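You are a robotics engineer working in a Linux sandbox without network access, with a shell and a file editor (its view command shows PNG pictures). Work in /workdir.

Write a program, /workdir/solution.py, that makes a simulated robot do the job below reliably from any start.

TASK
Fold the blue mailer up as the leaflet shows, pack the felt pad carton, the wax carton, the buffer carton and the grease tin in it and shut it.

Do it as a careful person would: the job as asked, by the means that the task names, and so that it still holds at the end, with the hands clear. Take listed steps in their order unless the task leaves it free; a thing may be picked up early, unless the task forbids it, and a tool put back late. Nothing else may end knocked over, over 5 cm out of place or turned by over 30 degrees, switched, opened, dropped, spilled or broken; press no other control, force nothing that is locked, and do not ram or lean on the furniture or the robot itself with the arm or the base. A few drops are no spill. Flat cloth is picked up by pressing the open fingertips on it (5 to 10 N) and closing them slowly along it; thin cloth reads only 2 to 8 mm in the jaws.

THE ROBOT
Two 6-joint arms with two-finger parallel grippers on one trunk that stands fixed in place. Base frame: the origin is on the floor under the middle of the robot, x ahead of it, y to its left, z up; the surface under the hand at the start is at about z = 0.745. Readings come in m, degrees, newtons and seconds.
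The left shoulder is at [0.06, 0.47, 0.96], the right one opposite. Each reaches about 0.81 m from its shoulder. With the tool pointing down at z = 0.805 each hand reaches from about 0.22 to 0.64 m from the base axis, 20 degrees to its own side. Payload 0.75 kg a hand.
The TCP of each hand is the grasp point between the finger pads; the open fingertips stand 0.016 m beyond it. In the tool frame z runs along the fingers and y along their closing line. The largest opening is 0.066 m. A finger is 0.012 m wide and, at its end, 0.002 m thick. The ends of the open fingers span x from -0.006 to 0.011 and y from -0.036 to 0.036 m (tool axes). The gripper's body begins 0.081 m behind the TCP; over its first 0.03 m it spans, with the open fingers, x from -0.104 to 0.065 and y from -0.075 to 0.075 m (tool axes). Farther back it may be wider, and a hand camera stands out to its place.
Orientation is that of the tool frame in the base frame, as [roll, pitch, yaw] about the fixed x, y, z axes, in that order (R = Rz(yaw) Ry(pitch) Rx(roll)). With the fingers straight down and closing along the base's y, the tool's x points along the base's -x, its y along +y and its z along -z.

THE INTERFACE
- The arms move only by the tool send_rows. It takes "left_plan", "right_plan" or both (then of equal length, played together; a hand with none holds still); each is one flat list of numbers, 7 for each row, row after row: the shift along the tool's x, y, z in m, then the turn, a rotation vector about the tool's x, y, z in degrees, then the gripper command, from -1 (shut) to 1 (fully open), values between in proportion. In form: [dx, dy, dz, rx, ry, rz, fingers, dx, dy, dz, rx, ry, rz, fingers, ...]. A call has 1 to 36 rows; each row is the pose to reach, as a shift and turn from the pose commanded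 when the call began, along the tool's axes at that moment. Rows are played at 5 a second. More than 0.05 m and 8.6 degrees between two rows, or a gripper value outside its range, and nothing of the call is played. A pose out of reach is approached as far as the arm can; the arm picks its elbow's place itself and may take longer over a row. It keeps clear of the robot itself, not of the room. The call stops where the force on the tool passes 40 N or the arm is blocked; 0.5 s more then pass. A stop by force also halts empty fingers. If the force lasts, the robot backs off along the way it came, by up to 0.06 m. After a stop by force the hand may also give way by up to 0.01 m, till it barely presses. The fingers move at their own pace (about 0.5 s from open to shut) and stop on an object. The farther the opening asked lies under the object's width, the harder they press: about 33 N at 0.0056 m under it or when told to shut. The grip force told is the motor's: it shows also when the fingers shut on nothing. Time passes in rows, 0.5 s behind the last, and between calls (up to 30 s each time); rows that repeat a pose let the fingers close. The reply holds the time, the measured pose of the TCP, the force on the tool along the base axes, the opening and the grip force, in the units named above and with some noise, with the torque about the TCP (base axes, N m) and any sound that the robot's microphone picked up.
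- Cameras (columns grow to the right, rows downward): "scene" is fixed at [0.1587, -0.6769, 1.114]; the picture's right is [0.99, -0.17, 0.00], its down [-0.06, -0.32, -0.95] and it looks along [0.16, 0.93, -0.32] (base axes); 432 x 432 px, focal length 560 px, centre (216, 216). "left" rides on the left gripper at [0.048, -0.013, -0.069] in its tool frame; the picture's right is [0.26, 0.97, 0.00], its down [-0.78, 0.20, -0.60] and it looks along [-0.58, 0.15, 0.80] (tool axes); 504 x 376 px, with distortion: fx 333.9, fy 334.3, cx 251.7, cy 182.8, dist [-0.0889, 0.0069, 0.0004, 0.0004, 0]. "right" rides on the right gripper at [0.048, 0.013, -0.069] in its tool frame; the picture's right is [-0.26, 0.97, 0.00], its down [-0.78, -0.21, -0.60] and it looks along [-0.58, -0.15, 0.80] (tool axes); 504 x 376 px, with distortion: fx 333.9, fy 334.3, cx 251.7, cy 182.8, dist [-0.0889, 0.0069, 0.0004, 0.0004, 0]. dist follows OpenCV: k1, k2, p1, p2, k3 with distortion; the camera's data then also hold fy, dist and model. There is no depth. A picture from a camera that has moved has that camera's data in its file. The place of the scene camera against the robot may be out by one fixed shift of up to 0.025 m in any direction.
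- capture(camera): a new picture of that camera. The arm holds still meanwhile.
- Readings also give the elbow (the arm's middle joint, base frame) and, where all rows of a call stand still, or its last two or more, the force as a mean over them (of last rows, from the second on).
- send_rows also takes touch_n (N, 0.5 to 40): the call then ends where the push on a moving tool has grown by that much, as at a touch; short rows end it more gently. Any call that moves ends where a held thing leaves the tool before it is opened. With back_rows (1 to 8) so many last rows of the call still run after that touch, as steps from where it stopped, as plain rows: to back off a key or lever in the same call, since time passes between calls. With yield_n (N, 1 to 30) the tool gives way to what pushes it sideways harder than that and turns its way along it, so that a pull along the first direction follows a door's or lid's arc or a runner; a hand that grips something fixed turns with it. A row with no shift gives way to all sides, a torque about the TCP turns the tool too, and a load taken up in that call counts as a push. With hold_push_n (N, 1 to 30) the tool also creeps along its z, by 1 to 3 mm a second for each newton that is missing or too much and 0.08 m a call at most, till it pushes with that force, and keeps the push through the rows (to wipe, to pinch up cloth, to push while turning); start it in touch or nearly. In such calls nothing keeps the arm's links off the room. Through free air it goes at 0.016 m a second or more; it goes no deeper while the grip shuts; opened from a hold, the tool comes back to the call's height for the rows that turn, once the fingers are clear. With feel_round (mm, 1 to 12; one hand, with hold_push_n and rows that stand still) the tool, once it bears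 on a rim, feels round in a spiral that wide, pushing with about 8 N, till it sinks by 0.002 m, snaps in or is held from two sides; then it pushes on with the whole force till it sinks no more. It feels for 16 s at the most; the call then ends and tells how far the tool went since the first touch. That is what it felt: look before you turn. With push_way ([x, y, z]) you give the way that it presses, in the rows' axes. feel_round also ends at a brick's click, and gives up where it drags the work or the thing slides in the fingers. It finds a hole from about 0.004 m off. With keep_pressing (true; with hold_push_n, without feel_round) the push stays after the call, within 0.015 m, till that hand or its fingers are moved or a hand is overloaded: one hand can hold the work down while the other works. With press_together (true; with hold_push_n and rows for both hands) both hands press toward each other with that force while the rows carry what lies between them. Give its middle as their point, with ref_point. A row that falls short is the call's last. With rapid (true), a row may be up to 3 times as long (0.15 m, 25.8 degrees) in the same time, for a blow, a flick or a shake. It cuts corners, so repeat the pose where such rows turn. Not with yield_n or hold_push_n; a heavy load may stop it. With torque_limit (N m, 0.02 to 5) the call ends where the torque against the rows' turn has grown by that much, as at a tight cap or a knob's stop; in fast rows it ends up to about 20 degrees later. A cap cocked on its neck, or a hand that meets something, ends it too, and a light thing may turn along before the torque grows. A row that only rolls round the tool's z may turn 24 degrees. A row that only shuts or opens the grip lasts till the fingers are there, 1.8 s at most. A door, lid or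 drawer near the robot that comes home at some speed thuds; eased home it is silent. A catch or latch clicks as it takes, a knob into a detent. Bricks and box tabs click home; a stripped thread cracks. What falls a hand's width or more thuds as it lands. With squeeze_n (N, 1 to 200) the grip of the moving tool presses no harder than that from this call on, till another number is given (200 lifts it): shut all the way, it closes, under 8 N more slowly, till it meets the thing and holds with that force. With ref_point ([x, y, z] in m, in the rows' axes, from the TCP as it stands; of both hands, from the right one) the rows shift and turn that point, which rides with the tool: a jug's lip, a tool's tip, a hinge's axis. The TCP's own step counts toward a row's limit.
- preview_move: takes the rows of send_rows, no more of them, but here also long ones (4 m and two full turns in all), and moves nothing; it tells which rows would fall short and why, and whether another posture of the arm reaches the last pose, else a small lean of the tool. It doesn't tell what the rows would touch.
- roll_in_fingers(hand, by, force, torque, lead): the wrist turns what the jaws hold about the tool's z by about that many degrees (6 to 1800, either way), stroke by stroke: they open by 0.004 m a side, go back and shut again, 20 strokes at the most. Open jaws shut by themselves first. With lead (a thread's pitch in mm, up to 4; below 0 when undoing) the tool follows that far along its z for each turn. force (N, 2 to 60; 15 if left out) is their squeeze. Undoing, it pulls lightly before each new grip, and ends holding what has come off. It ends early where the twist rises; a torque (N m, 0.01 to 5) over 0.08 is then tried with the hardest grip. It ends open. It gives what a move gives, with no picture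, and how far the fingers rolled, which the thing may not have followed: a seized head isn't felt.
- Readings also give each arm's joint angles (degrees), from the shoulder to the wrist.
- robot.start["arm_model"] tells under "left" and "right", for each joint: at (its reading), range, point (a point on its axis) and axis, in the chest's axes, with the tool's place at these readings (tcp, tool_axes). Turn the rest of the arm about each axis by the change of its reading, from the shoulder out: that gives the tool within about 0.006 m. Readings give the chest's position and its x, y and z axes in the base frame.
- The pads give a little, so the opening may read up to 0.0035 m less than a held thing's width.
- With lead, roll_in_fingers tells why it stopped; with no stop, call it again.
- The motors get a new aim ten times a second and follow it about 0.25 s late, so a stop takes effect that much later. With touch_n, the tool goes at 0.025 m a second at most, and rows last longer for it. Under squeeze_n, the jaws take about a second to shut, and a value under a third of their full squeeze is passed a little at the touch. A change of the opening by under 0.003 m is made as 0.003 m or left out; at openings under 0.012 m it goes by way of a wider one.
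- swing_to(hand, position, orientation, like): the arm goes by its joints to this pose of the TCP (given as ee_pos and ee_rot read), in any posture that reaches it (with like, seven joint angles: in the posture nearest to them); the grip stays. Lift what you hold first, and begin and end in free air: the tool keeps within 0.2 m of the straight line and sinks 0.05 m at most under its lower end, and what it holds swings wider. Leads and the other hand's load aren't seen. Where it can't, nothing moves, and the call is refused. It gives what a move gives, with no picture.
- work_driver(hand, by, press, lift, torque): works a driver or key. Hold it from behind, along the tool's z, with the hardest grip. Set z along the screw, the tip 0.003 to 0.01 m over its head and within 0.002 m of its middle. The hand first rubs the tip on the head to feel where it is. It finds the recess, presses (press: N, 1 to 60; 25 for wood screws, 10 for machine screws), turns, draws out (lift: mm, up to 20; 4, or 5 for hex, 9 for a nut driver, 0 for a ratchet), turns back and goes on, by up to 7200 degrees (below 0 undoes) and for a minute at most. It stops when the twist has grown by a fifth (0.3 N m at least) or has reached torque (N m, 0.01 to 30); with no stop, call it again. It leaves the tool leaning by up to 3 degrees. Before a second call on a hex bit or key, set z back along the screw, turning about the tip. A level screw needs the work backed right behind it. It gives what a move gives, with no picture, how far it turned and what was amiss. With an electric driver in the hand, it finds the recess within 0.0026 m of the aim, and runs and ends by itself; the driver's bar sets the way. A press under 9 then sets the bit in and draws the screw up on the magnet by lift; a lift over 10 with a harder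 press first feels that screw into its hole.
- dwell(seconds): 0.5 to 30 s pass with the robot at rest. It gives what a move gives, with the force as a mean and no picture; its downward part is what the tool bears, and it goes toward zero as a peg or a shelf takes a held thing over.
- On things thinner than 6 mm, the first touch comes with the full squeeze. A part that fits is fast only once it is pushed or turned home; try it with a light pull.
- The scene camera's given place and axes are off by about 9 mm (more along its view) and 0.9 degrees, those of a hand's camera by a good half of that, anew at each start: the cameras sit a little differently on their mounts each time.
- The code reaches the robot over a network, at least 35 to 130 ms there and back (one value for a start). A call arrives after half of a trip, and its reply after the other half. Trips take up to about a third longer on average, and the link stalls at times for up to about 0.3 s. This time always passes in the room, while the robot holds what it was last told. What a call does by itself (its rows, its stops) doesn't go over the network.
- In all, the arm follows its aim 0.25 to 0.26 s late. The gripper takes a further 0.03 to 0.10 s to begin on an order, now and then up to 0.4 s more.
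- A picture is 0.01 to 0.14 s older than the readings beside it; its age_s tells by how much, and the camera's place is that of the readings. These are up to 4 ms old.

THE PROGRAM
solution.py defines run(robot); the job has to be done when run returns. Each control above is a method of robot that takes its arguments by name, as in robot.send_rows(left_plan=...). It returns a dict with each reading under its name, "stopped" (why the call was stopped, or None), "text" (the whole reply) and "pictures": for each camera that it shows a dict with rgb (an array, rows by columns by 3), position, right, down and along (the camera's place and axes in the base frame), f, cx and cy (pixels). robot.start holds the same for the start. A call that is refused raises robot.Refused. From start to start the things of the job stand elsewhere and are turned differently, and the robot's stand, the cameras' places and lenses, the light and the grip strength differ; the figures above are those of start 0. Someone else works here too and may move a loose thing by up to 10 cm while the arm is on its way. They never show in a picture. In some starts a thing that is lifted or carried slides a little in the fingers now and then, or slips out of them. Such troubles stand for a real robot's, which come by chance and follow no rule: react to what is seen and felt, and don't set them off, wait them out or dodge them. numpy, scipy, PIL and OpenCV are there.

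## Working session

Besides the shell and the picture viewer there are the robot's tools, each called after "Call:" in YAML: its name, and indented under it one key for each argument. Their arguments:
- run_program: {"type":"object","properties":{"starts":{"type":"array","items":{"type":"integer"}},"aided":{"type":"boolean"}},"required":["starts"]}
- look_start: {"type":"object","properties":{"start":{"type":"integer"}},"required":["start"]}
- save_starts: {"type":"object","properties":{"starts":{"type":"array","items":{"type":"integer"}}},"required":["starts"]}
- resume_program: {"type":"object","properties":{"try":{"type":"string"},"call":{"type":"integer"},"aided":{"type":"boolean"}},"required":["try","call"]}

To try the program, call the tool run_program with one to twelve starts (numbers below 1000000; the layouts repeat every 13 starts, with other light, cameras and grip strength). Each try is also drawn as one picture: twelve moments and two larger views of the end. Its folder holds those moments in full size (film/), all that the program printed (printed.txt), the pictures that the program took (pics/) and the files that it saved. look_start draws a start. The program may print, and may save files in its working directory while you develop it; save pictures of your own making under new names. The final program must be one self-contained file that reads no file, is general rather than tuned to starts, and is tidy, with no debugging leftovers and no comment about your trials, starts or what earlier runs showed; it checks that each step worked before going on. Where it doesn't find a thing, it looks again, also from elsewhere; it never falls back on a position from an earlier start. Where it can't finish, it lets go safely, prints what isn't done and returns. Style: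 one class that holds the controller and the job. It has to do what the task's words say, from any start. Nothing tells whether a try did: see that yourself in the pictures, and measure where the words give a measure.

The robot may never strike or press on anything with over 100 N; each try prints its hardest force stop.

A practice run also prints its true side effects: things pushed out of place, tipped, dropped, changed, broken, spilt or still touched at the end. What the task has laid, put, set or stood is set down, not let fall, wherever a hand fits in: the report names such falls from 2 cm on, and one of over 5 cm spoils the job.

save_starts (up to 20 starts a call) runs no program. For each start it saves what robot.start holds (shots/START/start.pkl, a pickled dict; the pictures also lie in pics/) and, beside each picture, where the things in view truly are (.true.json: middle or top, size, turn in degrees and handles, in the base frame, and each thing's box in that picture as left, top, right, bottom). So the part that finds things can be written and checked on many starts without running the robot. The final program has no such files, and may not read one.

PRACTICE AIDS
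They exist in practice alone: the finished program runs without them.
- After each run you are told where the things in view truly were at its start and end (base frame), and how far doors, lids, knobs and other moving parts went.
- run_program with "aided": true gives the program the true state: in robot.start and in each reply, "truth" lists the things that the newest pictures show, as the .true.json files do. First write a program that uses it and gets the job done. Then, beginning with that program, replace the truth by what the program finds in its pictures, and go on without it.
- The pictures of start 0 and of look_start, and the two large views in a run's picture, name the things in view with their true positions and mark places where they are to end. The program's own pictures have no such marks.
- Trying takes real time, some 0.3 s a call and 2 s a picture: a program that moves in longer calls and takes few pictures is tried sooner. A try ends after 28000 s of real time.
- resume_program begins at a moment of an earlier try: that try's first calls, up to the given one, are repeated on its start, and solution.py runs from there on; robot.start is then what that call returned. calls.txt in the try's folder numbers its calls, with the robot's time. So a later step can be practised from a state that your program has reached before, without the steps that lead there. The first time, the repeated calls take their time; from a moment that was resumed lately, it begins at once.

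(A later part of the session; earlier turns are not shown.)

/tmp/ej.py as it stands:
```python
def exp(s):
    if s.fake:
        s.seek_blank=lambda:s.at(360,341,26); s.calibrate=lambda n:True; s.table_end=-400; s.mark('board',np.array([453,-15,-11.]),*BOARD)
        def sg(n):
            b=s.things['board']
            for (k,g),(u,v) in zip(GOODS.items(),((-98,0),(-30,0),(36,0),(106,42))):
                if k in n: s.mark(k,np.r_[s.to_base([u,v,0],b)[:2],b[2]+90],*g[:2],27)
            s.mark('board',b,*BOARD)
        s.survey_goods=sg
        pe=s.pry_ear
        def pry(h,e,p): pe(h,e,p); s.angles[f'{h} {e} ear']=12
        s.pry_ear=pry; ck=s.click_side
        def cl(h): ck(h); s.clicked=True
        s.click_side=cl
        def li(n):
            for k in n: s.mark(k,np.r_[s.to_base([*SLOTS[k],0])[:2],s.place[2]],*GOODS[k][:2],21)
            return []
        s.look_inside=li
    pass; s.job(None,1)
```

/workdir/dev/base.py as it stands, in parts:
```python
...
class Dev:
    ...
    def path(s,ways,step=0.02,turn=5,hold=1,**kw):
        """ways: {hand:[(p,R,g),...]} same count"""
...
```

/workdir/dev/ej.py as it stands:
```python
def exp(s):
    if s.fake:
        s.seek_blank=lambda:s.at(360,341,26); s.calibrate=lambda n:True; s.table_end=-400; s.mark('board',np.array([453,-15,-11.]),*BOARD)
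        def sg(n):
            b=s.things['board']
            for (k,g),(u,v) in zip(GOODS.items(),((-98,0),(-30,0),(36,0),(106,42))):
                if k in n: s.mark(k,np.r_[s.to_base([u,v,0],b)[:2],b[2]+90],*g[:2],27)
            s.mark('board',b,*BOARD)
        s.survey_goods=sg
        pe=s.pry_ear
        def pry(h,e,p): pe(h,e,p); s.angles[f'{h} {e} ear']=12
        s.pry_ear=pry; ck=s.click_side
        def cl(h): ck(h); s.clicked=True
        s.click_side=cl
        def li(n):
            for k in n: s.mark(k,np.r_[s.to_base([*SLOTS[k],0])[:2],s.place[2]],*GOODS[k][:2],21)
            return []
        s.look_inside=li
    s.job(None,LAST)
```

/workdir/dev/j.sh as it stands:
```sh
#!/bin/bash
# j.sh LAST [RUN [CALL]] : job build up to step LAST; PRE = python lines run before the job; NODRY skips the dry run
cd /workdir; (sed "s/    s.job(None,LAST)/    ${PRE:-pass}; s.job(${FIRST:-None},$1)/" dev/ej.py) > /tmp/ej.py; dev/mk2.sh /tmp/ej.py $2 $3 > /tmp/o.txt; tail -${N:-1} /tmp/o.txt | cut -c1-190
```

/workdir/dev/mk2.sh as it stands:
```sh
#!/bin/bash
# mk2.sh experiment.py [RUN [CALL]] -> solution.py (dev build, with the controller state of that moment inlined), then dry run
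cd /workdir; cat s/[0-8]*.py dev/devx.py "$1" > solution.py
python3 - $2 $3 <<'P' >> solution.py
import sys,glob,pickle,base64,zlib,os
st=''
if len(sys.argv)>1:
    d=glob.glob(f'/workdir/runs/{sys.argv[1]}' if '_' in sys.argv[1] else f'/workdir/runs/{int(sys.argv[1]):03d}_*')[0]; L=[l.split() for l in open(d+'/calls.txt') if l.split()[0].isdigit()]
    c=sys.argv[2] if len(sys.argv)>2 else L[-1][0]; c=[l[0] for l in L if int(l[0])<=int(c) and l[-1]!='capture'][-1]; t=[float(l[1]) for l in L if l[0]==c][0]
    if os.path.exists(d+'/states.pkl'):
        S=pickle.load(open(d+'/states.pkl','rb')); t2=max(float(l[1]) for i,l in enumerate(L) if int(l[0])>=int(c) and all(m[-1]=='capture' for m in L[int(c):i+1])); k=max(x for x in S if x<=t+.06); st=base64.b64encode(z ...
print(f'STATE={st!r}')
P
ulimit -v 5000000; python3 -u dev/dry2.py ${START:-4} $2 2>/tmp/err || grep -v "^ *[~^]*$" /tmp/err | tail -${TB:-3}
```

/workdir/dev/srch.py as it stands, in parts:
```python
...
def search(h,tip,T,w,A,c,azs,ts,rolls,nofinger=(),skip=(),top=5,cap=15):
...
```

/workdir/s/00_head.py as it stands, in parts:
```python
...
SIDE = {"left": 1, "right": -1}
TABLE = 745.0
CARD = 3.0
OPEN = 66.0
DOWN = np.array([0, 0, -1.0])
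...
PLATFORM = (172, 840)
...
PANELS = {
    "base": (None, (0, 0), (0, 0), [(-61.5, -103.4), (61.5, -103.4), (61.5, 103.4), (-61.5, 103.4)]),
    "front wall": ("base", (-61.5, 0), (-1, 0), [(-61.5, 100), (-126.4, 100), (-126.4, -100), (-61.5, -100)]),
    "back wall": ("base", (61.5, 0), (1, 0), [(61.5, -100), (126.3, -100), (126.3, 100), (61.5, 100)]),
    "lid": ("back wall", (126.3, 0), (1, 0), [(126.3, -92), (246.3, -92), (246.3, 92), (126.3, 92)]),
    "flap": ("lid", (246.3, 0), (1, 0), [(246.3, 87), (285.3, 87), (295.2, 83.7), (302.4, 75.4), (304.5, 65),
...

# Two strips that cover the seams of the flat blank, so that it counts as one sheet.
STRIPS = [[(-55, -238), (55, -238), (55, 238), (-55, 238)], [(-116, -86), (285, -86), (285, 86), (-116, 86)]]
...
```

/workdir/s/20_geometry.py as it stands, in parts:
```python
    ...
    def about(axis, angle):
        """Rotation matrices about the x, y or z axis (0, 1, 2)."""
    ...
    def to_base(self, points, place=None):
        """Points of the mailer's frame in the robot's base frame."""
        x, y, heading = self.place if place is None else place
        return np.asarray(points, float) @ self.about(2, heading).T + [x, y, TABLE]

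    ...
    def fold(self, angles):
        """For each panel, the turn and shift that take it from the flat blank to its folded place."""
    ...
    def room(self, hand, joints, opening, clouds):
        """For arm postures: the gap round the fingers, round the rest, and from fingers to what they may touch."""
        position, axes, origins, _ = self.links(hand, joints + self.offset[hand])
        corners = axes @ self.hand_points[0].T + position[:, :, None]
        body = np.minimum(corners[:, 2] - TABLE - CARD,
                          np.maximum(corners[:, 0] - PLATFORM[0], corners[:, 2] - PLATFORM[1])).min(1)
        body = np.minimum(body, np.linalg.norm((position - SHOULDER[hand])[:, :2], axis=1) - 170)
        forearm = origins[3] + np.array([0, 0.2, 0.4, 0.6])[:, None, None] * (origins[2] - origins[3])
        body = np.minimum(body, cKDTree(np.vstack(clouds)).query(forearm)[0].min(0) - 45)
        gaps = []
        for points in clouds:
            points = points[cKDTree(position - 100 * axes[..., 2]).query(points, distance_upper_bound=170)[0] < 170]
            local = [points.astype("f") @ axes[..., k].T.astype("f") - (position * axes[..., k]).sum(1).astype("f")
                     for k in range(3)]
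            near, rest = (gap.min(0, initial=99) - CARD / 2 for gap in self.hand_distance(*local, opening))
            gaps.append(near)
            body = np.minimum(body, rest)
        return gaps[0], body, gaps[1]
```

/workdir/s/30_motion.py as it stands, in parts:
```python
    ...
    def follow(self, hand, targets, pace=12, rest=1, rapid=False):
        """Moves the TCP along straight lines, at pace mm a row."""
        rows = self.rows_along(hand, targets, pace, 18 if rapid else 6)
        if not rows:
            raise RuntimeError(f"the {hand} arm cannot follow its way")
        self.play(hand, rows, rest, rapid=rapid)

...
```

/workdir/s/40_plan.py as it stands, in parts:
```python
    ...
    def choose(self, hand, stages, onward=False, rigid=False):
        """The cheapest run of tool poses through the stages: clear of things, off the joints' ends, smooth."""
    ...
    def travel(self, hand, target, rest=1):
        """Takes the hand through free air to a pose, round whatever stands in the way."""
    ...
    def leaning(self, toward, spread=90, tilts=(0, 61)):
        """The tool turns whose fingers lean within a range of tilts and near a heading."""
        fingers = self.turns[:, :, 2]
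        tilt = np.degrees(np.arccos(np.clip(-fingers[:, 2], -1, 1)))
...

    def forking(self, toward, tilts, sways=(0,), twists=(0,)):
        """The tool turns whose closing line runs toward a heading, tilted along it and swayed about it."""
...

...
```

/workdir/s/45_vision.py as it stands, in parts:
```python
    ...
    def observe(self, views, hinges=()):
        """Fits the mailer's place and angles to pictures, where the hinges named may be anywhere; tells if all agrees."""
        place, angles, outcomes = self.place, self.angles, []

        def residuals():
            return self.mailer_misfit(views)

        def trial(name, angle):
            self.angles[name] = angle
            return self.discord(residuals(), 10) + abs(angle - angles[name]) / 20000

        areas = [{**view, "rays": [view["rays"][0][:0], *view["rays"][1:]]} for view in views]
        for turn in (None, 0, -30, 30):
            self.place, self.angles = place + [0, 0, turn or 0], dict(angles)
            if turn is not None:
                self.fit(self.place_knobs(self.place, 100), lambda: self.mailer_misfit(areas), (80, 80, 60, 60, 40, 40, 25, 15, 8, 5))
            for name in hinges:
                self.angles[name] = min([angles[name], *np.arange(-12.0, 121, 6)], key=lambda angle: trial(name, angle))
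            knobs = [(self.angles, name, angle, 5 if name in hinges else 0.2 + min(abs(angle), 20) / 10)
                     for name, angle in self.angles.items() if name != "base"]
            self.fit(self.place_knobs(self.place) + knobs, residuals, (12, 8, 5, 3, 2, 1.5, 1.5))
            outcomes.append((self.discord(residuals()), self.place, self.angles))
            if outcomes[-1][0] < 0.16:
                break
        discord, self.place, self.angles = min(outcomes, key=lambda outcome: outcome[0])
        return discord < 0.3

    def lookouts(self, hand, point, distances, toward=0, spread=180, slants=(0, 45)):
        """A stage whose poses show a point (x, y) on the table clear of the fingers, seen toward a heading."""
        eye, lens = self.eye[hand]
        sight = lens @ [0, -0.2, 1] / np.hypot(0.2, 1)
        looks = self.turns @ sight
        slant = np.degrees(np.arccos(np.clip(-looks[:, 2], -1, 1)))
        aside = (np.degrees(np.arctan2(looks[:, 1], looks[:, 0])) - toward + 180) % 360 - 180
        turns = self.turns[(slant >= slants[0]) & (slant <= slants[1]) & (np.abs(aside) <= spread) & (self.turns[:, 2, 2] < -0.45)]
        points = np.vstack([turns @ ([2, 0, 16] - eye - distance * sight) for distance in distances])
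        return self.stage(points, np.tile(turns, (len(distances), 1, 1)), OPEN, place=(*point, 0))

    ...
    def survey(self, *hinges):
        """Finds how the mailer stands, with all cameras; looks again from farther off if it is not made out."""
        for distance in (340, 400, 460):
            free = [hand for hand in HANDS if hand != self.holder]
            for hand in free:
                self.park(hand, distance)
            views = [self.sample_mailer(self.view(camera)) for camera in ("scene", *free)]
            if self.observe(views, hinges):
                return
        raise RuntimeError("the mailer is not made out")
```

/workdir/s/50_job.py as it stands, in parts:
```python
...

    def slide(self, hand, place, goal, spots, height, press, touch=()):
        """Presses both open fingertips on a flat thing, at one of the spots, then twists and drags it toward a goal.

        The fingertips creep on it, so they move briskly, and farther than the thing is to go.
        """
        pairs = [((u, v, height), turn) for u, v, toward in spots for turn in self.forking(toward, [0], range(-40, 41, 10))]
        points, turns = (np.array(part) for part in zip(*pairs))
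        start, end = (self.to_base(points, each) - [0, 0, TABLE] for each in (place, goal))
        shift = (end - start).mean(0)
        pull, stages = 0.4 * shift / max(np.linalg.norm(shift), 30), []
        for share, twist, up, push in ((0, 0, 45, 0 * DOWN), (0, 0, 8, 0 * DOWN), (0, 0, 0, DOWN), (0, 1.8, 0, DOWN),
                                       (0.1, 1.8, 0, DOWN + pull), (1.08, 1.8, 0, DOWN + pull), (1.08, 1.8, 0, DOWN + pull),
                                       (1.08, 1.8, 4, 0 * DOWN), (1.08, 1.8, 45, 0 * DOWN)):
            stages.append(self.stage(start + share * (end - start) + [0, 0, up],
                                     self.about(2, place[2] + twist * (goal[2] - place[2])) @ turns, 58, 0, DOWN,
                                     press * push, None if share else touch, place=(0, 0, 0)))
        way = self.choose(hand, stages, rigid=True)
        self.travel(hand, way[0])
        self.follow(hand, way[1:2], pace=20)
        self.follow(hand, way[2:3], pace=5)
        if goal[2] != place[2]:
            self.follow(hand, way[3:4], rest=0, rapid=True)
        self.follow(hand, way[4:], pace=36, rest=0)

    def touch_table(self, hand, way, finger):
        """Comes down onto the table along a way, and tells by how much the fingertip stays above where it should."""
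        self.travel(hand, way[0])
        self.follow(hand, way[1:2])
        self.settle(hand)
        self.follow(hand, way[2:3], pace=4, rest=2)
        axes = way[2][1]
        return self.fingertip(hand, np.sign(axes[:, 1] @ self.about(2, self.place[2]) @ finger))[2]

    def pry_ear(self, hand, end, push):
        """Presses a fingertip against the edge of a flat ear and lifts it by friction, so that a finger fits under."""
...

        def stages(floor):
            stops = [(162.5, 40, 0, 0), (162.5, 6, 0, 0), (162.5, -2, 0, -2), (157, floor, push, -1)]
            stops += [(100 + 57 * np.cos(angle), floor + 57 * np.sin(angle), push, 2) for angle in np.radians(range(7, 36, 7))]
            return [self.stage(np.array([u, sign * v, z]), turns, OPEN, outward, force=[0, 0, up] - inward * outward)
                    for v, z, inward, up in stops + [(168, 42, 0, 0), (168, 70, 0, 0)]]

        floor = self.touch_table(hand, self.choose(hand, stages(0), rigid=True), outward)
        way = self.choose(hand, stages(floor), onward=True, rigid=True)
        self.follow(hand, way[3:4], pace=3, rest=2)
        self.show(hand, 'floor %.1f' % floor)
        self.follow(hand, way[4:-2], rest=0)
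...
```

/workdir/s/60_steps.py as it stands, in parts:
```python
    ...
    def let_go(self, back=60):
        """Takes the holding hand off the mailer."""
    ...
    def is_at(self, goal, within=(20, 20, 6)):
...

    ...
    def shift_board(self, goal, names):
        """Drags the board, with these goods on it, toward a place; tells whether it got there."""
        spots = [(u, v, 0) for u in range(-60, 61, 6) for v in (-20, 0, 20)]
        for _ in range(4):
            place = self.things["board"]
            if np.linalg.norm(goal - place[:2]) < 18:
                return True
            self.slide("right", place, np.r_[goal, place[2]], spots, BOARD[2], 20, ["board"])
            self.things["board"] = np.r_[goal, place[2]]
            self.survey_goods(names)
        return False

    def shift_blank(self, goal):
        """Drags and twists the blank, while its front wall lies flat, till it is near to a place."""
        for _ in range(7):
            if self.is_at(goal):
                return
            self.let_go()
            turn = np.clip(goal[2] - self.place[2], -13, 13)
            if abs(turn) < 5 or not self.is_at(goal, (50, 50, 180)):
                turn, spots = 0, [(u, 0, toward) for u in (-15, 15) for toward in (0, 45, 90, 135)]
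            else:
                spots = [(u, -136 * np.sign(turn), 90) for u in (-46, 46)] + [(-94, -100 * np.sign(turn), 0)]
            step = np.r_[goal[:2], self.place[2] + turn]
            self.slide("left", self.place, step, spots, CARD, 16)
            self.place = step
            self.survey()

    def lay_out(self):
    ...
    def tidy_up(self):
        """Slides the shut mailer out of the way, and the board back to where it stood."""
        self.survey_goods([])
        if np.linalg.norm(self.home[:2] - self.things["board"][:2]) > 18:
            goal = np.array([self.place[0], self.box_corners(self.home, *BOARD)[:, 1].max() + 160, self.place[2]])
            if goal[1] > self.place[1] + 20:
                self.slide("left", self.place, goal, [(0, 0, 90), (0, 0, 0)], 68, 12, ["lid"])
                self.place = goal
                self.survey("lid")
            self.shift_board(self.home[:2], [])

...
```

Call:
run_program:
  starts: [6]
  aided: true

```text
start 6: the program ran to its end; ended at 481 s after 284 calls; force stops 0; side effects: spares kit was pushed out of place; spares box front is still touched; picture: runs/093_start6/film.png
truly, at the start (base frame, m): blue mailer middle [0.36, 0.341, 0.746], turned -64.0 degrees; felt pad carton middle [0.549, -0.035, 0.763], turned -101.0 degrees; blue mailer inside top [0.364, 0.343, 0.748], turned -64.0 degrees; wax carton middle [0.483, -0.021, 0.763], turned -101.0 degrees; buffer carton middle [0.418, -0.008, 0.763], turned -101.0 degrees; grease tin middle [0.341, -0.036, 0.763], turned -101.0 degrees; spares board middle [0.453, -0.015, 0.749], turned -101.0 degrees; blue mailer right inner wall middle [0.453, 0.156, 0.746], turned to 0.0 degrees (shut 90.0, open 0.0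); blue mailer right front ear middle [0.334, 0.186, 0.746], turned to -0.0 degrees (shut 90.0, open 0.0); blue mailer front wall middle [0.276, 0.3, 0.746], turned to 0.0 degrees (shut 90.0, open 0.0); blue mailer right wall top middle [0.437, 0.188, 0.746], turned to 0.0 degrees (shut 90.0, open 0.0); blue mailer back wall middle [0.444, 0.383, 0.746], turned to -0.0 degrees (shut 90.0, open 0.0); blue mailer left outer wall middle [0.299, 0.463, 0.746], turned to 0.0 degrees (shut 90.0, open 0.0); blue mailer right outer wall middle [0.421, 0.22, 0.746], turned to 0.0 degrees (shut 90.0, open 0.0); blue mailer left front ear middle [0.22, 0.414, 0.746], turned to -0.0 degrees (shut 90.0, open 0.0); blue mailer left back ear middle [0.386, 0.497, 0.746], turned to 0.0 degrees (shut 90.0, open 0.0)
truly, at the end (base frame, m): blue mailer middle [0.403, 0.208, 0.747], turned -76.0 degrees; felt pad carton middle [0.556, -0.209, 0.763], turned -98.0 degrees; blue mailer inside top [0.407, 0.209, 0.748], turned -76.0 degrees; wax carton middle [0.488, -0.199, 0.763], turned -98.0 degrees; buffer carton middle [0.423, -0.19, 0.763], turned -98.0 degrees; grease tin middle [0.347, -0.218, 0.763], turned -98.0 degrees; blue mailer right front ear middle [0.344, 0.061, 0.747], turned to 0.2 degrees (shut 90.0, open 0.0); blue mailer front wall middle [0.312, 0.185, 0.746], turned to 0.0 degrees (shut 90.0, open 0.0); blue mailer right outer wall middle [0.436, 0.076, 0.747], turned to 0.0 degrees (shut 90.0, open 0.0); blue mailer right wall top middle [0.445, 0.041, 0.747], turned to 0.0 degrees (shut 90.0, open 0.0); blue mailer right inner wall middle [0.454, 0.007, 0.747], turned to -0.0 degrees (shut 90.0, open 0.0); blue mailer right back ear middle [0.524, 0.106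, 0.747], turned to 0.1 degrees (shut 90.0, open 0.0); blue mailer back wall middle [0.495, 0.23, 0.747], turned to 0.1 degrees (shut 90.0, open 0.0); blue mailer left back ear middle [0.463, 0.351, 0.758], turned to 25.1 degrees (shut 90.0, open 0.0); blue mailer left front ear middle [0.282, 0.309, 0.747], turned to 0.0 degrees (shut 90.0, open 0.0); blue mailer left outer wall middle [0.37, 0.339, 0.747], turned to -0.0 degrees (shut 90.0, open 0.0)
truly, parts that move: blue mailer right inner wall turns from 90 (shut) to 0 (open) degrees: 0 at the start, 0 to 0 on the way, -0 at the end; blue mailer right front ear turns from 90 (shut) to 0 (open) degrees: -0 at the start, -0 to 0.2 on the way, 0.2 at the end; blue mailer front wall turns from 90 (shut) to 0 (open) degrees: 0 at the start, 0 to 0.5 on the way, 0 at the end; blue mailer right wall top turns from 90 (shut) to 0 (open) degrees: 0 at the start, 0 to 0 on the way, 0 at the end; blue mailer back wall turns from 90 (shut) to 0 (open) degrees: -0 at the start, -0 to 0.2 on the way, 0.1 at the end; blue mailer left outer wall turns from 90 (shut) to 0 (open) degrees: 0 at the start, 0 to 0 on the way, -0 at the end; blue mailer right outer wall turns from 90 (shut) to 0 (open) degrees: 0 at the start, 0 to 0 on the way, 0 at the end; blue mailer left front ear turns from 90 (shut) to 0 (open) degrees: -0 at the start, -0 to -0 on the way, 0 at the end
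@86 board [451. -13. 170.] end -280 boar[-2.  2.] felt[3. 3.] wax [1. 2.] buff[1. 1.] grea[1. 1.]
@110 board [ 455. -197.  172.] end -304 boar[-4.  1.] felt[1. 5.] wax [1. 5.] buff[-0.  5.] grea[0. 3.]
@117 obs0 0.08 359,343,27 e-1,2,1
@130 obs1 0.09 370,244,29 e-1,1,-0
@145 obs2 0.11 380,236,27 e-1,2,0
@158 obs3 0.12 393,219,24 e-2,2,0
@171 obs4 0.12 394,217,22 e-1,3,0
@190 obs5 0.10 387,225,20 e-2,4,-0
@206 obs6 0.11 397,218,19 e-2,2,1
@220 obs7 0.11 398,212,17 e-1,2,1
== 0 back wall up @337
@350 obs8 0.09 399,214,17 e-0,4,1
@356 obs9 0.08 398,215,17 e-1,5,1
@366.7 floor 0.3 l 95,120,7 e 5,-3,2 F -4,8,3 w66.0  M401,209,15 lbe=1
@368.2 pried l 92,100,42 e 1,-12,5 F -0,1,-5 w66.0  lbe=8
@372 obs10 0.11 401,213,16 e-0,4,1 bw=0 lbe=-11(8)
@382.9 floor 0.4 l 94,119,7 e 4,-4,3 F -5,8,3 w66.0  M403,208,14 lbe=10
@384.5 pried l 93,102,42 e 2,-11,4 F 0,2,-6 w66.0  lbe=48
@388 obs11 0.11 402,212,15 e-1,4,1 bw=0 lbe=-13(20)
@397.3 floor 0.3 l 90,115,7 e 0,-8,3 F -4,6,3 w66.0  lbe=22
@398.9 pried l 91,101,39 e 1,-12,2 F -0,1,-6 w66.0  M403,208,14 t1 lbe=52
@403 obs12 0.11 402,212,15 e-1,4,1 bw=0 lbe=-14(22)
@409.5 floor 0.3 l 90,113,8 e -0,-10,3 F -4,5,3 w66.0  M403,208,14 lbe=26
@411.1 pried l 90,101,40 e -0,-12,3 F 0,1,-5 w66.0  lbe=52
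@415 obs13 0.10 402,212,15 e-1,4,1 bw=0 lbe=-14(24)
@426.0 floor 0.1 l 90,113,7 e -0,-10,2 F -5,5,3 w66.0  lbe=25
@427.6 pried l 91,100,39 e 1,-12,2 F 1,1,-6 w66.0  lbe=52
@431 obs14 0.11 402,211,15 e-1,3,1 bw=0 lbe=-15(24)
@441.4 floor 0.3 l 91,113,8 e 1,-10,3 F -5,5,3 w66.0  lbe=26
@442.9 pried l 92,102,40 e 2,-10,2 F 1,2,-6 w66.0  lbe=50
@447 obs15 0.11 402,212,15 e-1,4,1 bw=0 lbe=-16(25)
@457.7 floor 0.2 l 90,113,6 e -0,-10,1 F -5,4,4 w66.0  lbe=25
@459.3 pried l 92,103,40 e 2,-10,3 F 1,2,-6 w66.0  lbe=49
@463 obs16 0.11 402,211,15 e-1,3,1 bw=0 lbe=-16(25)
@474.4 floor 0.4 l 92,114,9 e 2,-10,4 F -2,3,2 w66.0  lbe=26
@475.9 pried l 93,102,42 e 2,-11,5 F 1,2,-6 w66.0  lbe=51
@480 obs17 0.11 402,211,14 e-1,3,0 bw=0 lbe=-17(25)
ERR it did not get the back wall up
 lbe=25
```

```bash
cd /workdir; cat dev/obs.py; python3 dev/obs.py 93 6 11
```

```text
exec(open('/workdir/dev/vis.py').read())
def loadobs(run,n):
    return pickle.load(open(f'/workdir/runs/{run:03d}_start{n}/obs.pkl','rb'))
def setup(s,o):
    s.offset,s.mount,s.place,s.angles=copy.deepcopy((o['offset'],o['mount'],o['place'],o['angles']))
    return [s.sample_mailer({**v,'rgb':cv2.imdecode(v['rgb'],1).astype('f')}) for v in o['views']]
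if __name__=='__main__':
    run,n=int(sys.argv[1]),int(sys.argv[2]); O=loadobs(run,n); s=Dev(Fake(n%13)); ims=[]
    for i in eval(sys.argv[3]):
        o=O[i]; V=setup(s,o); s.place,s.angles=o['outplace'],o['out']
        if len(sys.argv)>4: V=setup(s,o); MailerPacker.observe(s,V,o['hinges']); print(s.place.round(),o['trueplace'],'%.2f'%s.discord(s.mailer_misfit(V)))
        ims+=[draw(s,v,s.mailer_faces(v),'%d %.2f'%(i,s.discord(s.mailer_misfit([v])))) for v in V]+[np.zeros((376,504,3),np.uint8)]*(3-len(V))
    sheet(ims,3,1)Traceback (most recent call last):
  File "/workdir/dev/obs.py", line 9, in <module>
    for i in eval(sys.argv[3]):
             ~~~~^^^^^^^^^^^^^
TypeError: 'int' object is not iterable
```

View /tmp/a.png

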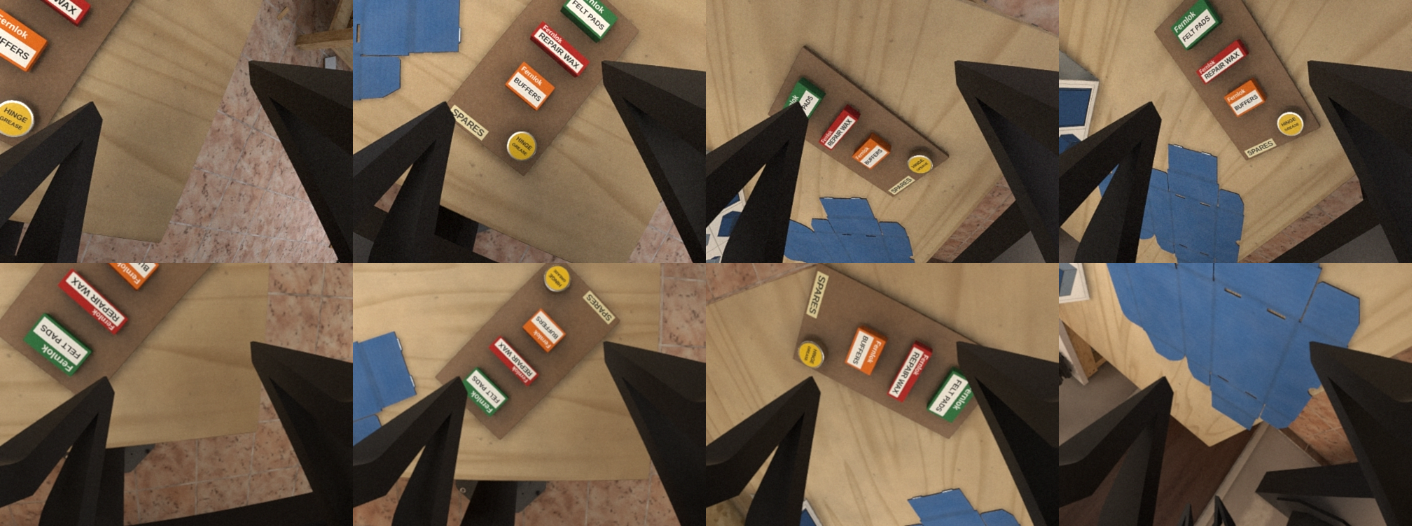

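```bash
cd /workdir; cat dev/vis.py; python3 dev/obs.py 93 6 [11]
```

```text
import sys,pickle,glob,time,json,runpy,numpy as np,cv2
sys.path.insert(0,'/workdir/dev')
src=''.join(open(f).read() for f in sorted(glob.glob('/workdir/s/[0-8]*.py')))+open('/workdir/dev/devx.py').read()+'\nSTATE=""\n'
exec(compile(src,'core','exec'),globals())
class Fake:
    def __init__(s,n): s.start=pickle.load(open(f'/workdir/shots/{n}/start.pkl','rb'))
def true_things(n):
    T={}
    for f in glob.glob(f'/workdir/shots/{n}/pics/*.true.json'):
        for t in json.load(open(f))['things']: T[t['name']]=t
    return T
def draw(s,v,faces,tag='',rays=True):
    im=np.ascontiguousarray(v['rgb'][...,::-1].clip(0,255).astype(np.uint8)); p,R=s.camera_pose(v)
    px=lambda c:cv2.projectPoints(np.ascontiguousarray(c),np.zeros(3),np.zeros(3),v['lens'],v['dist'])[0][:,0]
    if rays and 'rays' in v:
        for r,c in zip(v['rays'],((0,255,255),(255,255,255),(0,120,0))):
            if len(r):
                for x,y in px(r): im[int(round(y))%im.shape[0],int(round(x))%im.shape[1]]=c
    for f in faces:
        c=(np.vstack([np.linspace(a,b,6) for a,b in zip(f,np.roll(f,-1,0))])-p)@R
        ok=(c[:,2]>10)&(np.hypot(c[:,0],c[:,1])<1.3*c[:,2]); q=px(c)
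        for i in range(len(q)-1):
            if ok[i] and ok[i+1]: cv2.line(im,tuple(np.int32(q[i]*16)),tuple(np.int32(q[i+1]*16)),(0,0,255),1,cv2.LINE_AA,4)
    if im.shape[1]!=504: im=np.pad(cv2.resize(im,(376,376),interpolation=cv2.INTER_AREA),((0,0),(64,64),(0,0)))
    cv2.putText(im,tag,(4,18),0,.55,(0,255,255),2); return im
def sheet(ims,cols=4,scale=.8,out='/tmp/a.png'):
    ims=ims+[ims[0]*0]*(-len(ims)%cols); cv2.imwrite(out,cv2.resize(np.vstack([np.hstack(ims[r:r+cols]) for r in range(0,len(ims),cols)]),None,fx=scale,fy=scale,interpolation=cv2.INTER_AREA))
```

View /tmp/a.png

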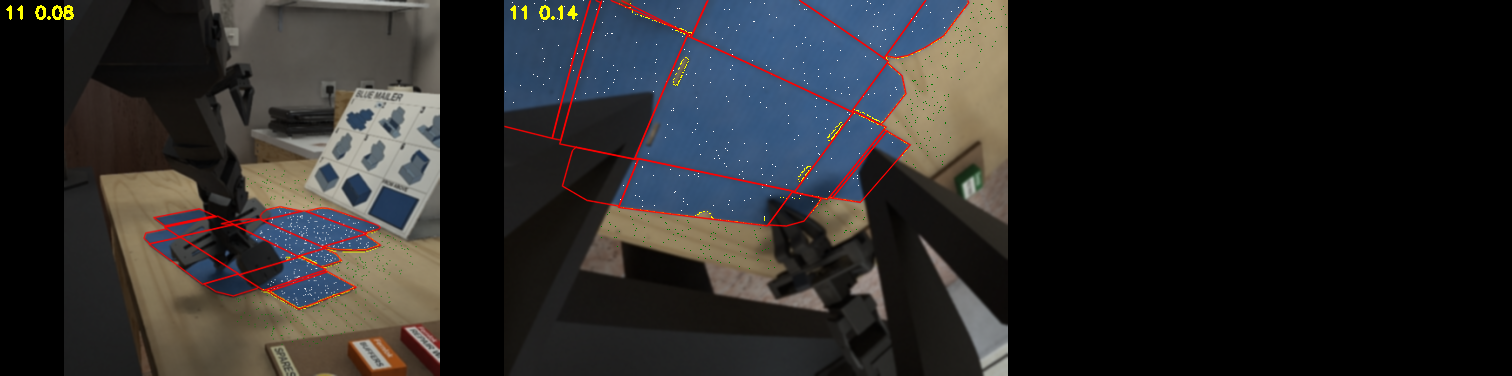

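```bash
cd /workdir
cat > /tmp/ed.py <<'E'
import re
class Ed:
    def __init__(s,p): s.p='/workdir/'+p; s.t=open(s.p).read()
    def __enter__(s): return s
    def __exit__(s,e,*a):
        if not e: open(s.p,'w').write(s.t)
    def sub(s,a,b):
        assert s.t.count(a)==1,(s.t.count(a),a)
        s.t=s.t.replace(a,b)
    def func(s,name,new):
        m=re.search(r'(    @staticmethod\n)?    def %s\(.*?(?=\n    def |\n    @|\n    # ---|\Z)'%name,s.t,re.S)
        s.t=s.t[:m.start()]+(new.strip('\n')+'\n' if new else '')+s.t[m.end()+(0 if new else 1):]
E
cp /tmp/ed.py dev/ed.py; python3 - <<'P'
import sys; sys.path.insert(0,'/workdir/dev'); from ed import Ed
with Ed('s/45_vision.py') as e:
    e.sub("""                self.angles[name] = min([angles[name], *np.arange(-12.0, 121, 6)], key=lambda angle: trial(name, angle))
""","""                lowest = -24.0 if self.angles[PANELS[name][0]] > 30 else 0.0
                self.angles[name] = min([angles[name], *np.arange(lowest, 121, 6)], key=lambda angle: trial(name, angle))
""")
    e.sub('''"""A stage whose poses show a point (x, y) on the table clear of the fingers, seen toward a heading."""''','''"""A stage whose poses show a point (x, y, and its height if any) clear of the fingers, seen toward a heading."""''')
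    e.sub("return self.stage(points, np.tile(turns, (len(distances), 1, 1)), OPEN, place=(*point, 0))","return self.stage(points + [*point, 0][:3], np.tile(turns, (len(distances), 1, 1)), OPEN, place=(0, 0, 0))")
    e.func('park','''
    def park(self, hand, distance=340, panel="base"):
        """Takes a hand to its own side, out of the other's way, where its camera overlooks the mailer and a panel."""
        turn, shift = self.fold(self.angles)[panel]
        point = self.to_base(0.75 * (turn @ self.panel_points[panel].mean(0) + shift)) - [0, 0, TABLE]
        stage = self.lookouts(hand, point, (distance, distance + 40), -90 * SIDE[hand], 50, (30, 52))
        self.travel(hand, self.choose(hand, [stage])[0], 3)
''')
    e.sub("                self.park(hand, distance)\n","                self.park(hand, distance, *hinges[-1:])\n")
with Ed('s/50_job.py') as e:
    e.func('slide','''
    def slide(self, hand, place, goal, spots, height, press, touch=()):
        """Presses both open fingertips on a flat thing, at one of the spots, and drags it from its place to a goal (x, y).

        The fingertips creep on it, so they move briskly, and a little farther than the thing is to go.
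        """
        pairs = [((u, v, height), turn) for u, v, toward in spots for turn in self.forking(toward, [0], range(-40, 41, 10))]
        points, turns = (np.array(part) for part in zip(*pairs))
        shift = np.r_[goal - place[:2], 0] @ self.about(2, place[2])
        pull = DOWN + 0.4 * shift / np.linalg.norm(shift)
        stops = ((0, 45, 0), (0, 8, 0), (0, 0, DOWN), (0.1, 0, pull), (1.1, 0, pull), (1.1, 0, pull), (1.1, 4, 0), (1.1, 45, 0))
        way = self.choose(hand, [self.stage(points + share * shift + [0, 0, up], turns, 58, 0, DOWN, np.full(3, press) * push,
                                            None if share else touch, place=place) for share, up, push in stops], rigid=True)
        self.travel(hand, way[0])
        self.follow(hand, way[1:2], pace=20)
        self.follow(hand, way[2:3], pace=5)
        self.follow(hand, way[3:], pace=36, rest=0)

    def turn_blank(self, by):
        """Turns the blank by sliding a fingertip along the table against the edge of its left side."""
        start, way_round = np.array([np.sign(by) * 72, 212, 0]), -np.sign(by)
        turns = self.leaning(90 + 90 * way_round, 70, (10, 41))

        def stages(floor):
            stops = [(start + [0, 0, z], force) for z, force in ((40, 0), (6, 0), (-2, 2))]
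            for angle in np.linspace(0, by - 2.5 * way_round, 4)[1:]:
                stops.append((self.about(2, angle) @ (start - PIVOT) + PIVOT + [0, 0, floor], 0.5))
            return [self.stage(point, turns, push=DOWN, force=force * DOWN, facing=0)
                    for point, force in stops + [(stops[-1][0] + [0, 0, 40], 0)]]

        floor = self.touch_table("left", self.choose("left", stages(0), rigid=True), DOWN)
        self.follow("left", self.choose("left", stages(0), onward=True, rigid=True)[3:], pace=10, rest=0)
        self.place = np.r_[self.to_base(PIVOT - self.about(2, by) @ PIVOT)[:2], self.place[2] + by]
''')
    e.sub('''        def stages(floor):
            stops = [(start + [0, 0, z], force) for z, force in ((40, 0), (6, 0), (-2, 2))]
            for angle in np.linspace(0, by - 2.5 * way_round, 4)[1:]:
                stops.append((self.about(2, angle) @ (start - PIVOT) + PIVOT + [0, 0, floor], 0.5))
            return [self.stage(point, turns, push=DOWN, force=force * DOWN, facing=0)
                    for point, force in stops + [(stops[-1][0] + [0, 0, 40], 0)]]

        floor = self.touch_table("left", self.choose("left", stages(0), rigid=True), DOWN)
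        self.follow("left", self.choose("left", stages(0), onward=True, rigid=True)[3:], pace=10, rest=0)
''','''        points = [start + [0, 0, z] for z in (40, 6, -2)]
        points += [self.about(2, angle) @ (start - PIVOT) + PIVOT for angle in np.linspace(0, by - 2.5 * way_round, 4)[1:]]
        way = self.choose("left", [self.stage(point, turns, push=DOWN, force=1.5 * DOWN * (point[2] < 1), facing=0)
                                   for point in points + [points[-1] + [0, 0, 40]]], rigid=True)
        self.touch_table("left", way, DOWN)
        self.follow("left", way[3:], pace=10, rest=0)
''')
with Ed('s/00_head.py') as e:
    e.sub("# Two strips","# The point about which the blank turns when its left side is pushed along u.\nPIVOT = np.array([0, -75.0, 0])\n\n# Two strips")
with Ed('s/60_steps.py') as e:
    e.func('shift_blank','''
    def shift_blank(self, goal):
        """Drags and turns the blank, while its front wall lies flat, till it is near to a place."""
        for _ in range(7):
            if self.is_at(goal):
                return
            self.let_go()
            turn = np.clip(goal[2] - self.place[2], -25, 25) * (not self.is_at(goal, (999, 999, 6)))
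            spot = goal[:2] - self.to_base(PIVOT - self.about(2, turn) @ PIVOT)[:2] + self.place[:2]
            if np.linalg.norm(spot - self.place[:2]) > (35 if turn else 0):
                self.slide("left", self.place, spot, [(u, 0, toward) for u in (-15, 15) for toward in (0, 45, 90, 135)], CARD, 16)
                self.place = np.r_[spot, self.place[2]]
            else:
                self.turn_blank(turn)
            self.survey()
''')
    e.sub('self.slide("right", place, np.r_[goal, place[2]], spots','self.slide("right", place, goal, spots')
    e.sub('self.slide("left", self.place, goal, [(0, 0, 90)','self.slide("left", self.place, goal[:2], [(0, 0, 90)')
P
grep -n "^[0-9]* .*" runs/093_start6/calls.txt | awk '$2>111 && $2<132' | head -30 | tr '\n' ';'; N=30 START=6 dev/j.sh 1 | grep -v "^park\|^survey"
```

```text
54:54 112.1 s send_rows;55:55 117.3 s send_rows;56:56 117.4 s capture;57:57 117.7 s capture;58:58 117.9 s capture;59:59 121.1 s send_rows;60:60 122.3 s send_rows;61:61 123.5 s send_rows;62:62 126.0 s send_rows;63:63 128.4 s send_rows;64:64 130.3 s send_rows;65:65 130.3 s capture;66:66 130.5 s capture;67:67 130.6 s capture;turn_blan l q5 63 cost 5 gap 16 16 16 28 32 32 40 | 146/36/-41 146/36/-41 146/36/-41 146/36/-41
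== 0 back wall up @0
pin_base r q5 24 cost 3 gap 21 18 22 | 56/36/-146 56/36/-131 56/36/-131
pry_ear l q5 71 cost 1 gap 40 40 40 40 40 40 40 40 40 40 40 | -161/21/-20 -161/21/-20 -161/21/-20 -161/21/-20
pry_ear l q5 71 cost 1 gap 40 40 40 40 40 40 40 40 40 40 40 | -161/21/-20 -161/21/-20 -161/21/-20 -161/21/-20
lift_wall l q5 -66 cost 113 gap 40 23 15 19 19 20 23 11 10 11 10 11 16 13 5 14 10 10 | -90/56/-90 -100/56/-90 -106/73/-179 -98/71/-157 lw:b[-35   1 -74] 7 lbe:b[ 47  14 -40] 24
lift_wall l q5 -61 cost 130 gap 12 12 13 16 11 10 11 10 11 16 13 5 14 10 10 | -90/56/-90 -98/71/-112 -98/71/173 -98/71/-157 lw:b[-35   1 -74] 7 lbe:b[ 47  14 -40] 24
set_wall l q5 103 cost 76 gap 25 3 1 5 7 8 10 11 10 11 11 10 | -129/64/159 -135/71/-165 -143/50/-127 -143/50/-127 lw:f 5 lbe:f 5
== 1 front wall up @0
turn_blan l q5 62 cost 3 gap 40 39 31 20 22 25 24 | -162/32/-138 -162/32/-138 -162/32/-138 -162/32/-138
pin_base r q5 29 cost 29 gap 16 7 3 | 90/50/75 90/50/75 90/50/75 rfe:b[ 40 -33 -60] 4 rw:b[-40  69 -78] 7
pry_ear l q5 47 cost 2 gap 40 32 28 28 32 38 40 40 40 40 40 | -145/12/-35 -145/12/-35 -145/12/-35 -145/12/-35
pry_ear l q5 47 cost 2 gap 40 32 28 24 28 31 37 40 40 40 40 | -145/12/-35 -145/12/-35 -145/12/-35 -145/12/-35
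lift_wall l q5 68 cost 71 gap 40 23 15 19 19 20 23 13 21 26 34 21 22 39 18 39 40 38 | -90/56/-90 -80/56/-90 -81/61/-24 -79/51/-41
lift_wall l q5 61 cost 83 gap 13 13 14 17 13 21 26 34 21 22 39 18 39 40 38 | -90/56/-90 -72/63/-63 -79/51/-11 -79/51/-41
set_wall l q5 -58 cost 70 gap 2 10 1 6 11 14 17 17 16 16 16 12 | -59/58/-136 -45/42/-180 -45/42/-180 -45/42/-180 lfe:f 3 lfe:b[ -6  55 -29] 36
dry ok: robot 237 s, cpu 11.9 s, max rotvec step 7.9
```

```bash
cd /workdir; PRE="s.step=0; s.spots={'back':np.array([375,205,8]),'front':np.array([410,190,-6])}; s.survey(); s.shift_blank(s.spots['back']); s.take_bearings(9)" START=6 dev/j.sh 1 93 55
```

```text
dry ok: robot 217 s, cpu 10.6 s, max rotvec step 7.9state at 117.3 for 093_start6 call 55 time 117.3
```

Call:
resume_program:
  try: "093_start6"
  call: 55
  aided: true

```text
start 6: the program ran to its end; ended at 153 s after 27 calls; force stops 0; side effects: spares kit was pushed out of place; picture: runs/094_start6/film.png
truly, at the start (base frame, m): blue mailer middle [0.36, 0.341, 0.746], turned -64.0 degrees; felt pad carton middle [0.549, -0.035, 0.763], turned -101.0 degrees; blue mailer inside top [0.364, 0.343, 0.748], turned -64.0 degrees; wax carton middle [0.483, -0.021, 0.763], turned -101.0 degrees; buffer carton middle [0.418, -0.008, 0.763], turned -101.0 degrees; grease tin middle [0.341, -0.036, 0.763], turned -101.0 degrees; spares board middle [0.453, -0.015, 0.749], turned -101.0 degrees; blue mailer right inner wall middle [0.453, 0.156, 0.746], turned to 0.0 degrees (shut 90.0, open 0.0); blue mailer right front ear middle [0.334, 0.186, 0.746], turned to -0.0 degrees (shut 90.0, open 0.0); blue mailer front wall middle [0.276, 0.3, 0.746], turned to 0.0 degrees (shut 90.0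, open 0.0); blue mailer right wall top middle [0.437, 0.188, 0.746], turned to 0.0 degrees (shut 90.0, open 0.0); blue mailer back wall middle [0.444, 0.383, 0.746], turned to -0.0 degrees (shut 90.0, open 0.0); blue mailer left outer wall middle [0.299, 0.463, 0.746], turned to 0.0 degrees (shut 90.0, open 0.0); blue mailer right outer wall middle [0.421, 0.22, 0.746], turned to 0.0 degrees (shut 90.0, open 0.0); blue mailer left front ear middle [0.22, 0.414, 0.746], turned to -0.0 degrees (shut 90.0, open 0.0); blue mailer left back ear middle [0.386, 0.497, 0.746], turned to 0.0 degrees (shut 90.0, open 0.0)
truly, at the end (base frame, m): blue mailer middle [0.352, 0.201, 0.747], turned -60.0 degrees; felt pad carton middle [0.556, -0.209, 0.763], turned -98.0 degrees; blue mailer inside top [0.355, 0.203, 0.748], turned -60.0 degrees; wax carton middle [0.488, -0.199, 0.763], turned -98.0 degrees; buffer carton middle [0.423, -0.19, 0.763], turned -98.0 degrees; grease tin middle [0.347, -0.218, 0.763], turned -98.0 degrees; blue mailer left wall top middle [0.266, 0.35, 0.747], turned to -0.0 degrees (shut 90.0, open 0.0); blue mailer left inner wall middle [0.249, 0.381, 0.747], turned to -0.0 degrees (shut 90.0, open 0.0); blue mailer left front ear middle [0.208, 0.265, 0.747], turned to 0.1 degrees (shut 90.0, open 0.0); blue mailer left outer wall middle [0.284, 0.319, 0.747], turned to 0.0 degrees (shut 90.0, open 0.0); blue mailer left back ear middle [0.369, 0.358, 0.747], turned to 0.1 degrees (shut 90.0, open 0.0); blue mailer front wall middle [0.271, 0.154, 0.747], turned to 0.1 degrees (shut 90.0, open 0.0); blue mailer right front ear middle [0.335, 0.044, 0.747], turned to 0.1 degrees (shut 90.0, open 0.0); blue mailer right outer wall middle [0.42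, 0.083, 0.747], turned to 0.0 degrees (shut 90.0, open 0.0); blue mailer right wall top middle [0.438, 0.052, 0.747], turned to -0.0 degrees (shut 90.0, open 0.0); blue mailer back wall middle [0.434, 0.248, 0.747], turned to -0.0 degrees (shut 90.0, open 0.0)
truly, parts that move: blue mailer right inner wall turns from 90 (shut) to 0 (open) degrees: 0 at the start, 0 to 0 on the way, -0 at the end; blue mailer right front ear turns from 90 (shut) to 0 (open) degrees: -0 at the start, -0 to 0.1 on the way, 0.1 at the end; blue mailer front wall turns from 90 (shut) to 0 (open) degrees: 0 at the start, 0 to 0.1 on the way, 0.1 at the end; blue mailer right wall top turns from 90 (shut) to 0 (open) degrees: 0 at the start, 0 to 0 on the way, -0 at the end; blue mailer back wall turns from 90 (shut) to 0 (open) degrees: -0 at the start, -0 to -0 on the way, -0 at the end; blue mailer left outer wall turns from 90 (shut) to 0 (open) degrees: 0 at the start, 0 to 0 on the way, 0 at the end; blue mailer right outer wall turns from 90 (shut) to 0 (open) degrees: 0 at the start, 0 to 0 on the way, 0 at the end; blue mailer left front ear turns from 90 (shut) to 0 (open) degrees: -0 at the start, -0 to 0.1 on the way, 0.1 at the end
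@121 obs0 0.09 359,343,27 e-1,2,1
@134 obs1 0.10 353,236,29 e-1,1,0
@146 obs2 0.12 351,203,30 e-1,2,0
ERR the left arm was stopped: out of reach
 M352,201,30
```

```bash
cd /workdir; python3 - <<'P'
import sys; sys.path.insert(0,'/workdir/dev'); from ed import Ed
with Ed('s/20_geometry.py') as e:
    e.sub("        body = np.minimum(body, np.linalg.norm((position","        body = np.minimum(body, np.maximum(position[:, 0] - PLATFORM[0], position[:, 2] - PLATFORM[1]) - 25)\n        body = np.minimum(body, np.linalg.norm((position")
with Ed('s/50_job.py') as e:
    e.func('turn_blank','''
    def nudging_spot(self, by):
        """Where a fingertip starts in order to turn the blank that way round, its heading, and the blank's pivot."""
        if by > 0:
            return np.array([72, 212, 0]), 180, np.array([40, -80, 0])
        if self.angles["back wall"] < 10:
            return np.array([200, 163, 0]), -90, np.array([-70, 0, 0])
        return np.array([-72, 212, 0]), 0, np.array([15, -60, 0])

    def turned_place(self, by):
        pivot = self.nudging_spot(by)[2]
        return np.r_[self.to_base(pivot - self.about(2, by) @ pivot)[:2], self.place[2] + by]

    def turn_blank(self, by):
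        """Turns the blank by sliding a fingertip along the table against its edge."""
        start, heading, pivot = self.nudging_spot(by)
        points = [start + [0, 0, z] for z in (40, 6, -2)]
        points += [self.about(2, angle) @ (start - pivot) + pivot for angle in np.linspace(0, by + 2.5 * np.sign(by), 4)[1:]]
        way = self.choose("left", [self.stage(point, self.leaning(heading + 180, 90, (10, 41)), push=DOWN, facing=0,
                                              force=1.5 * DOWN * (point[2] < 1))
                                   for point in points + [points[-1] + [0, 0, 40]]], rigid=True)
        self.touch_table("left", way, DOWN)
        self.follow("left", way[3:], pace=10, rest=0)
        self.place = self.turned_place(by)
''')
with Ed('s/00_head.py') as e:
    e.sub("# The point about which the blank turns when its left side is pushed along u.\nPIVOT = np.array([0, -75.0, 0])\n\n","")
with Ed('s/60_steps.py') as e:
    e.sub("self.to_base(PIVOT - self.about(2, turn) @ PIVOT)[:2]","self.turned_place(turn)[:2]")
P
N=30 PRE="s.step=0; s.spots={'back':np.array([375,205,8]),'front':np.array([410,190,-6])}; s.survey(); s.shift_blank(s.spots['back']); s.take_bearings(9)" START=6 dev/j.sh 1 93 55 | grep "turn_b\|dry\|slide"
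```

```text
turn_blan l q5 61 cost 3 gap 40 39 31 22 21 31 27 | -162/32/-138 -162/32/-138 -162/32/-138 -162/32/-138
slide l q5 48 cost 2 gap 32 25 25 40 40 40 40 40 | 0/0/-0 0/0/-0 0/0/-0 0/0/-0
dry ok: robot 226 s, cpu 12.3 s, max rotvec step 7.9state at 117.3 for 093_start6 call 55 time 117.3
```

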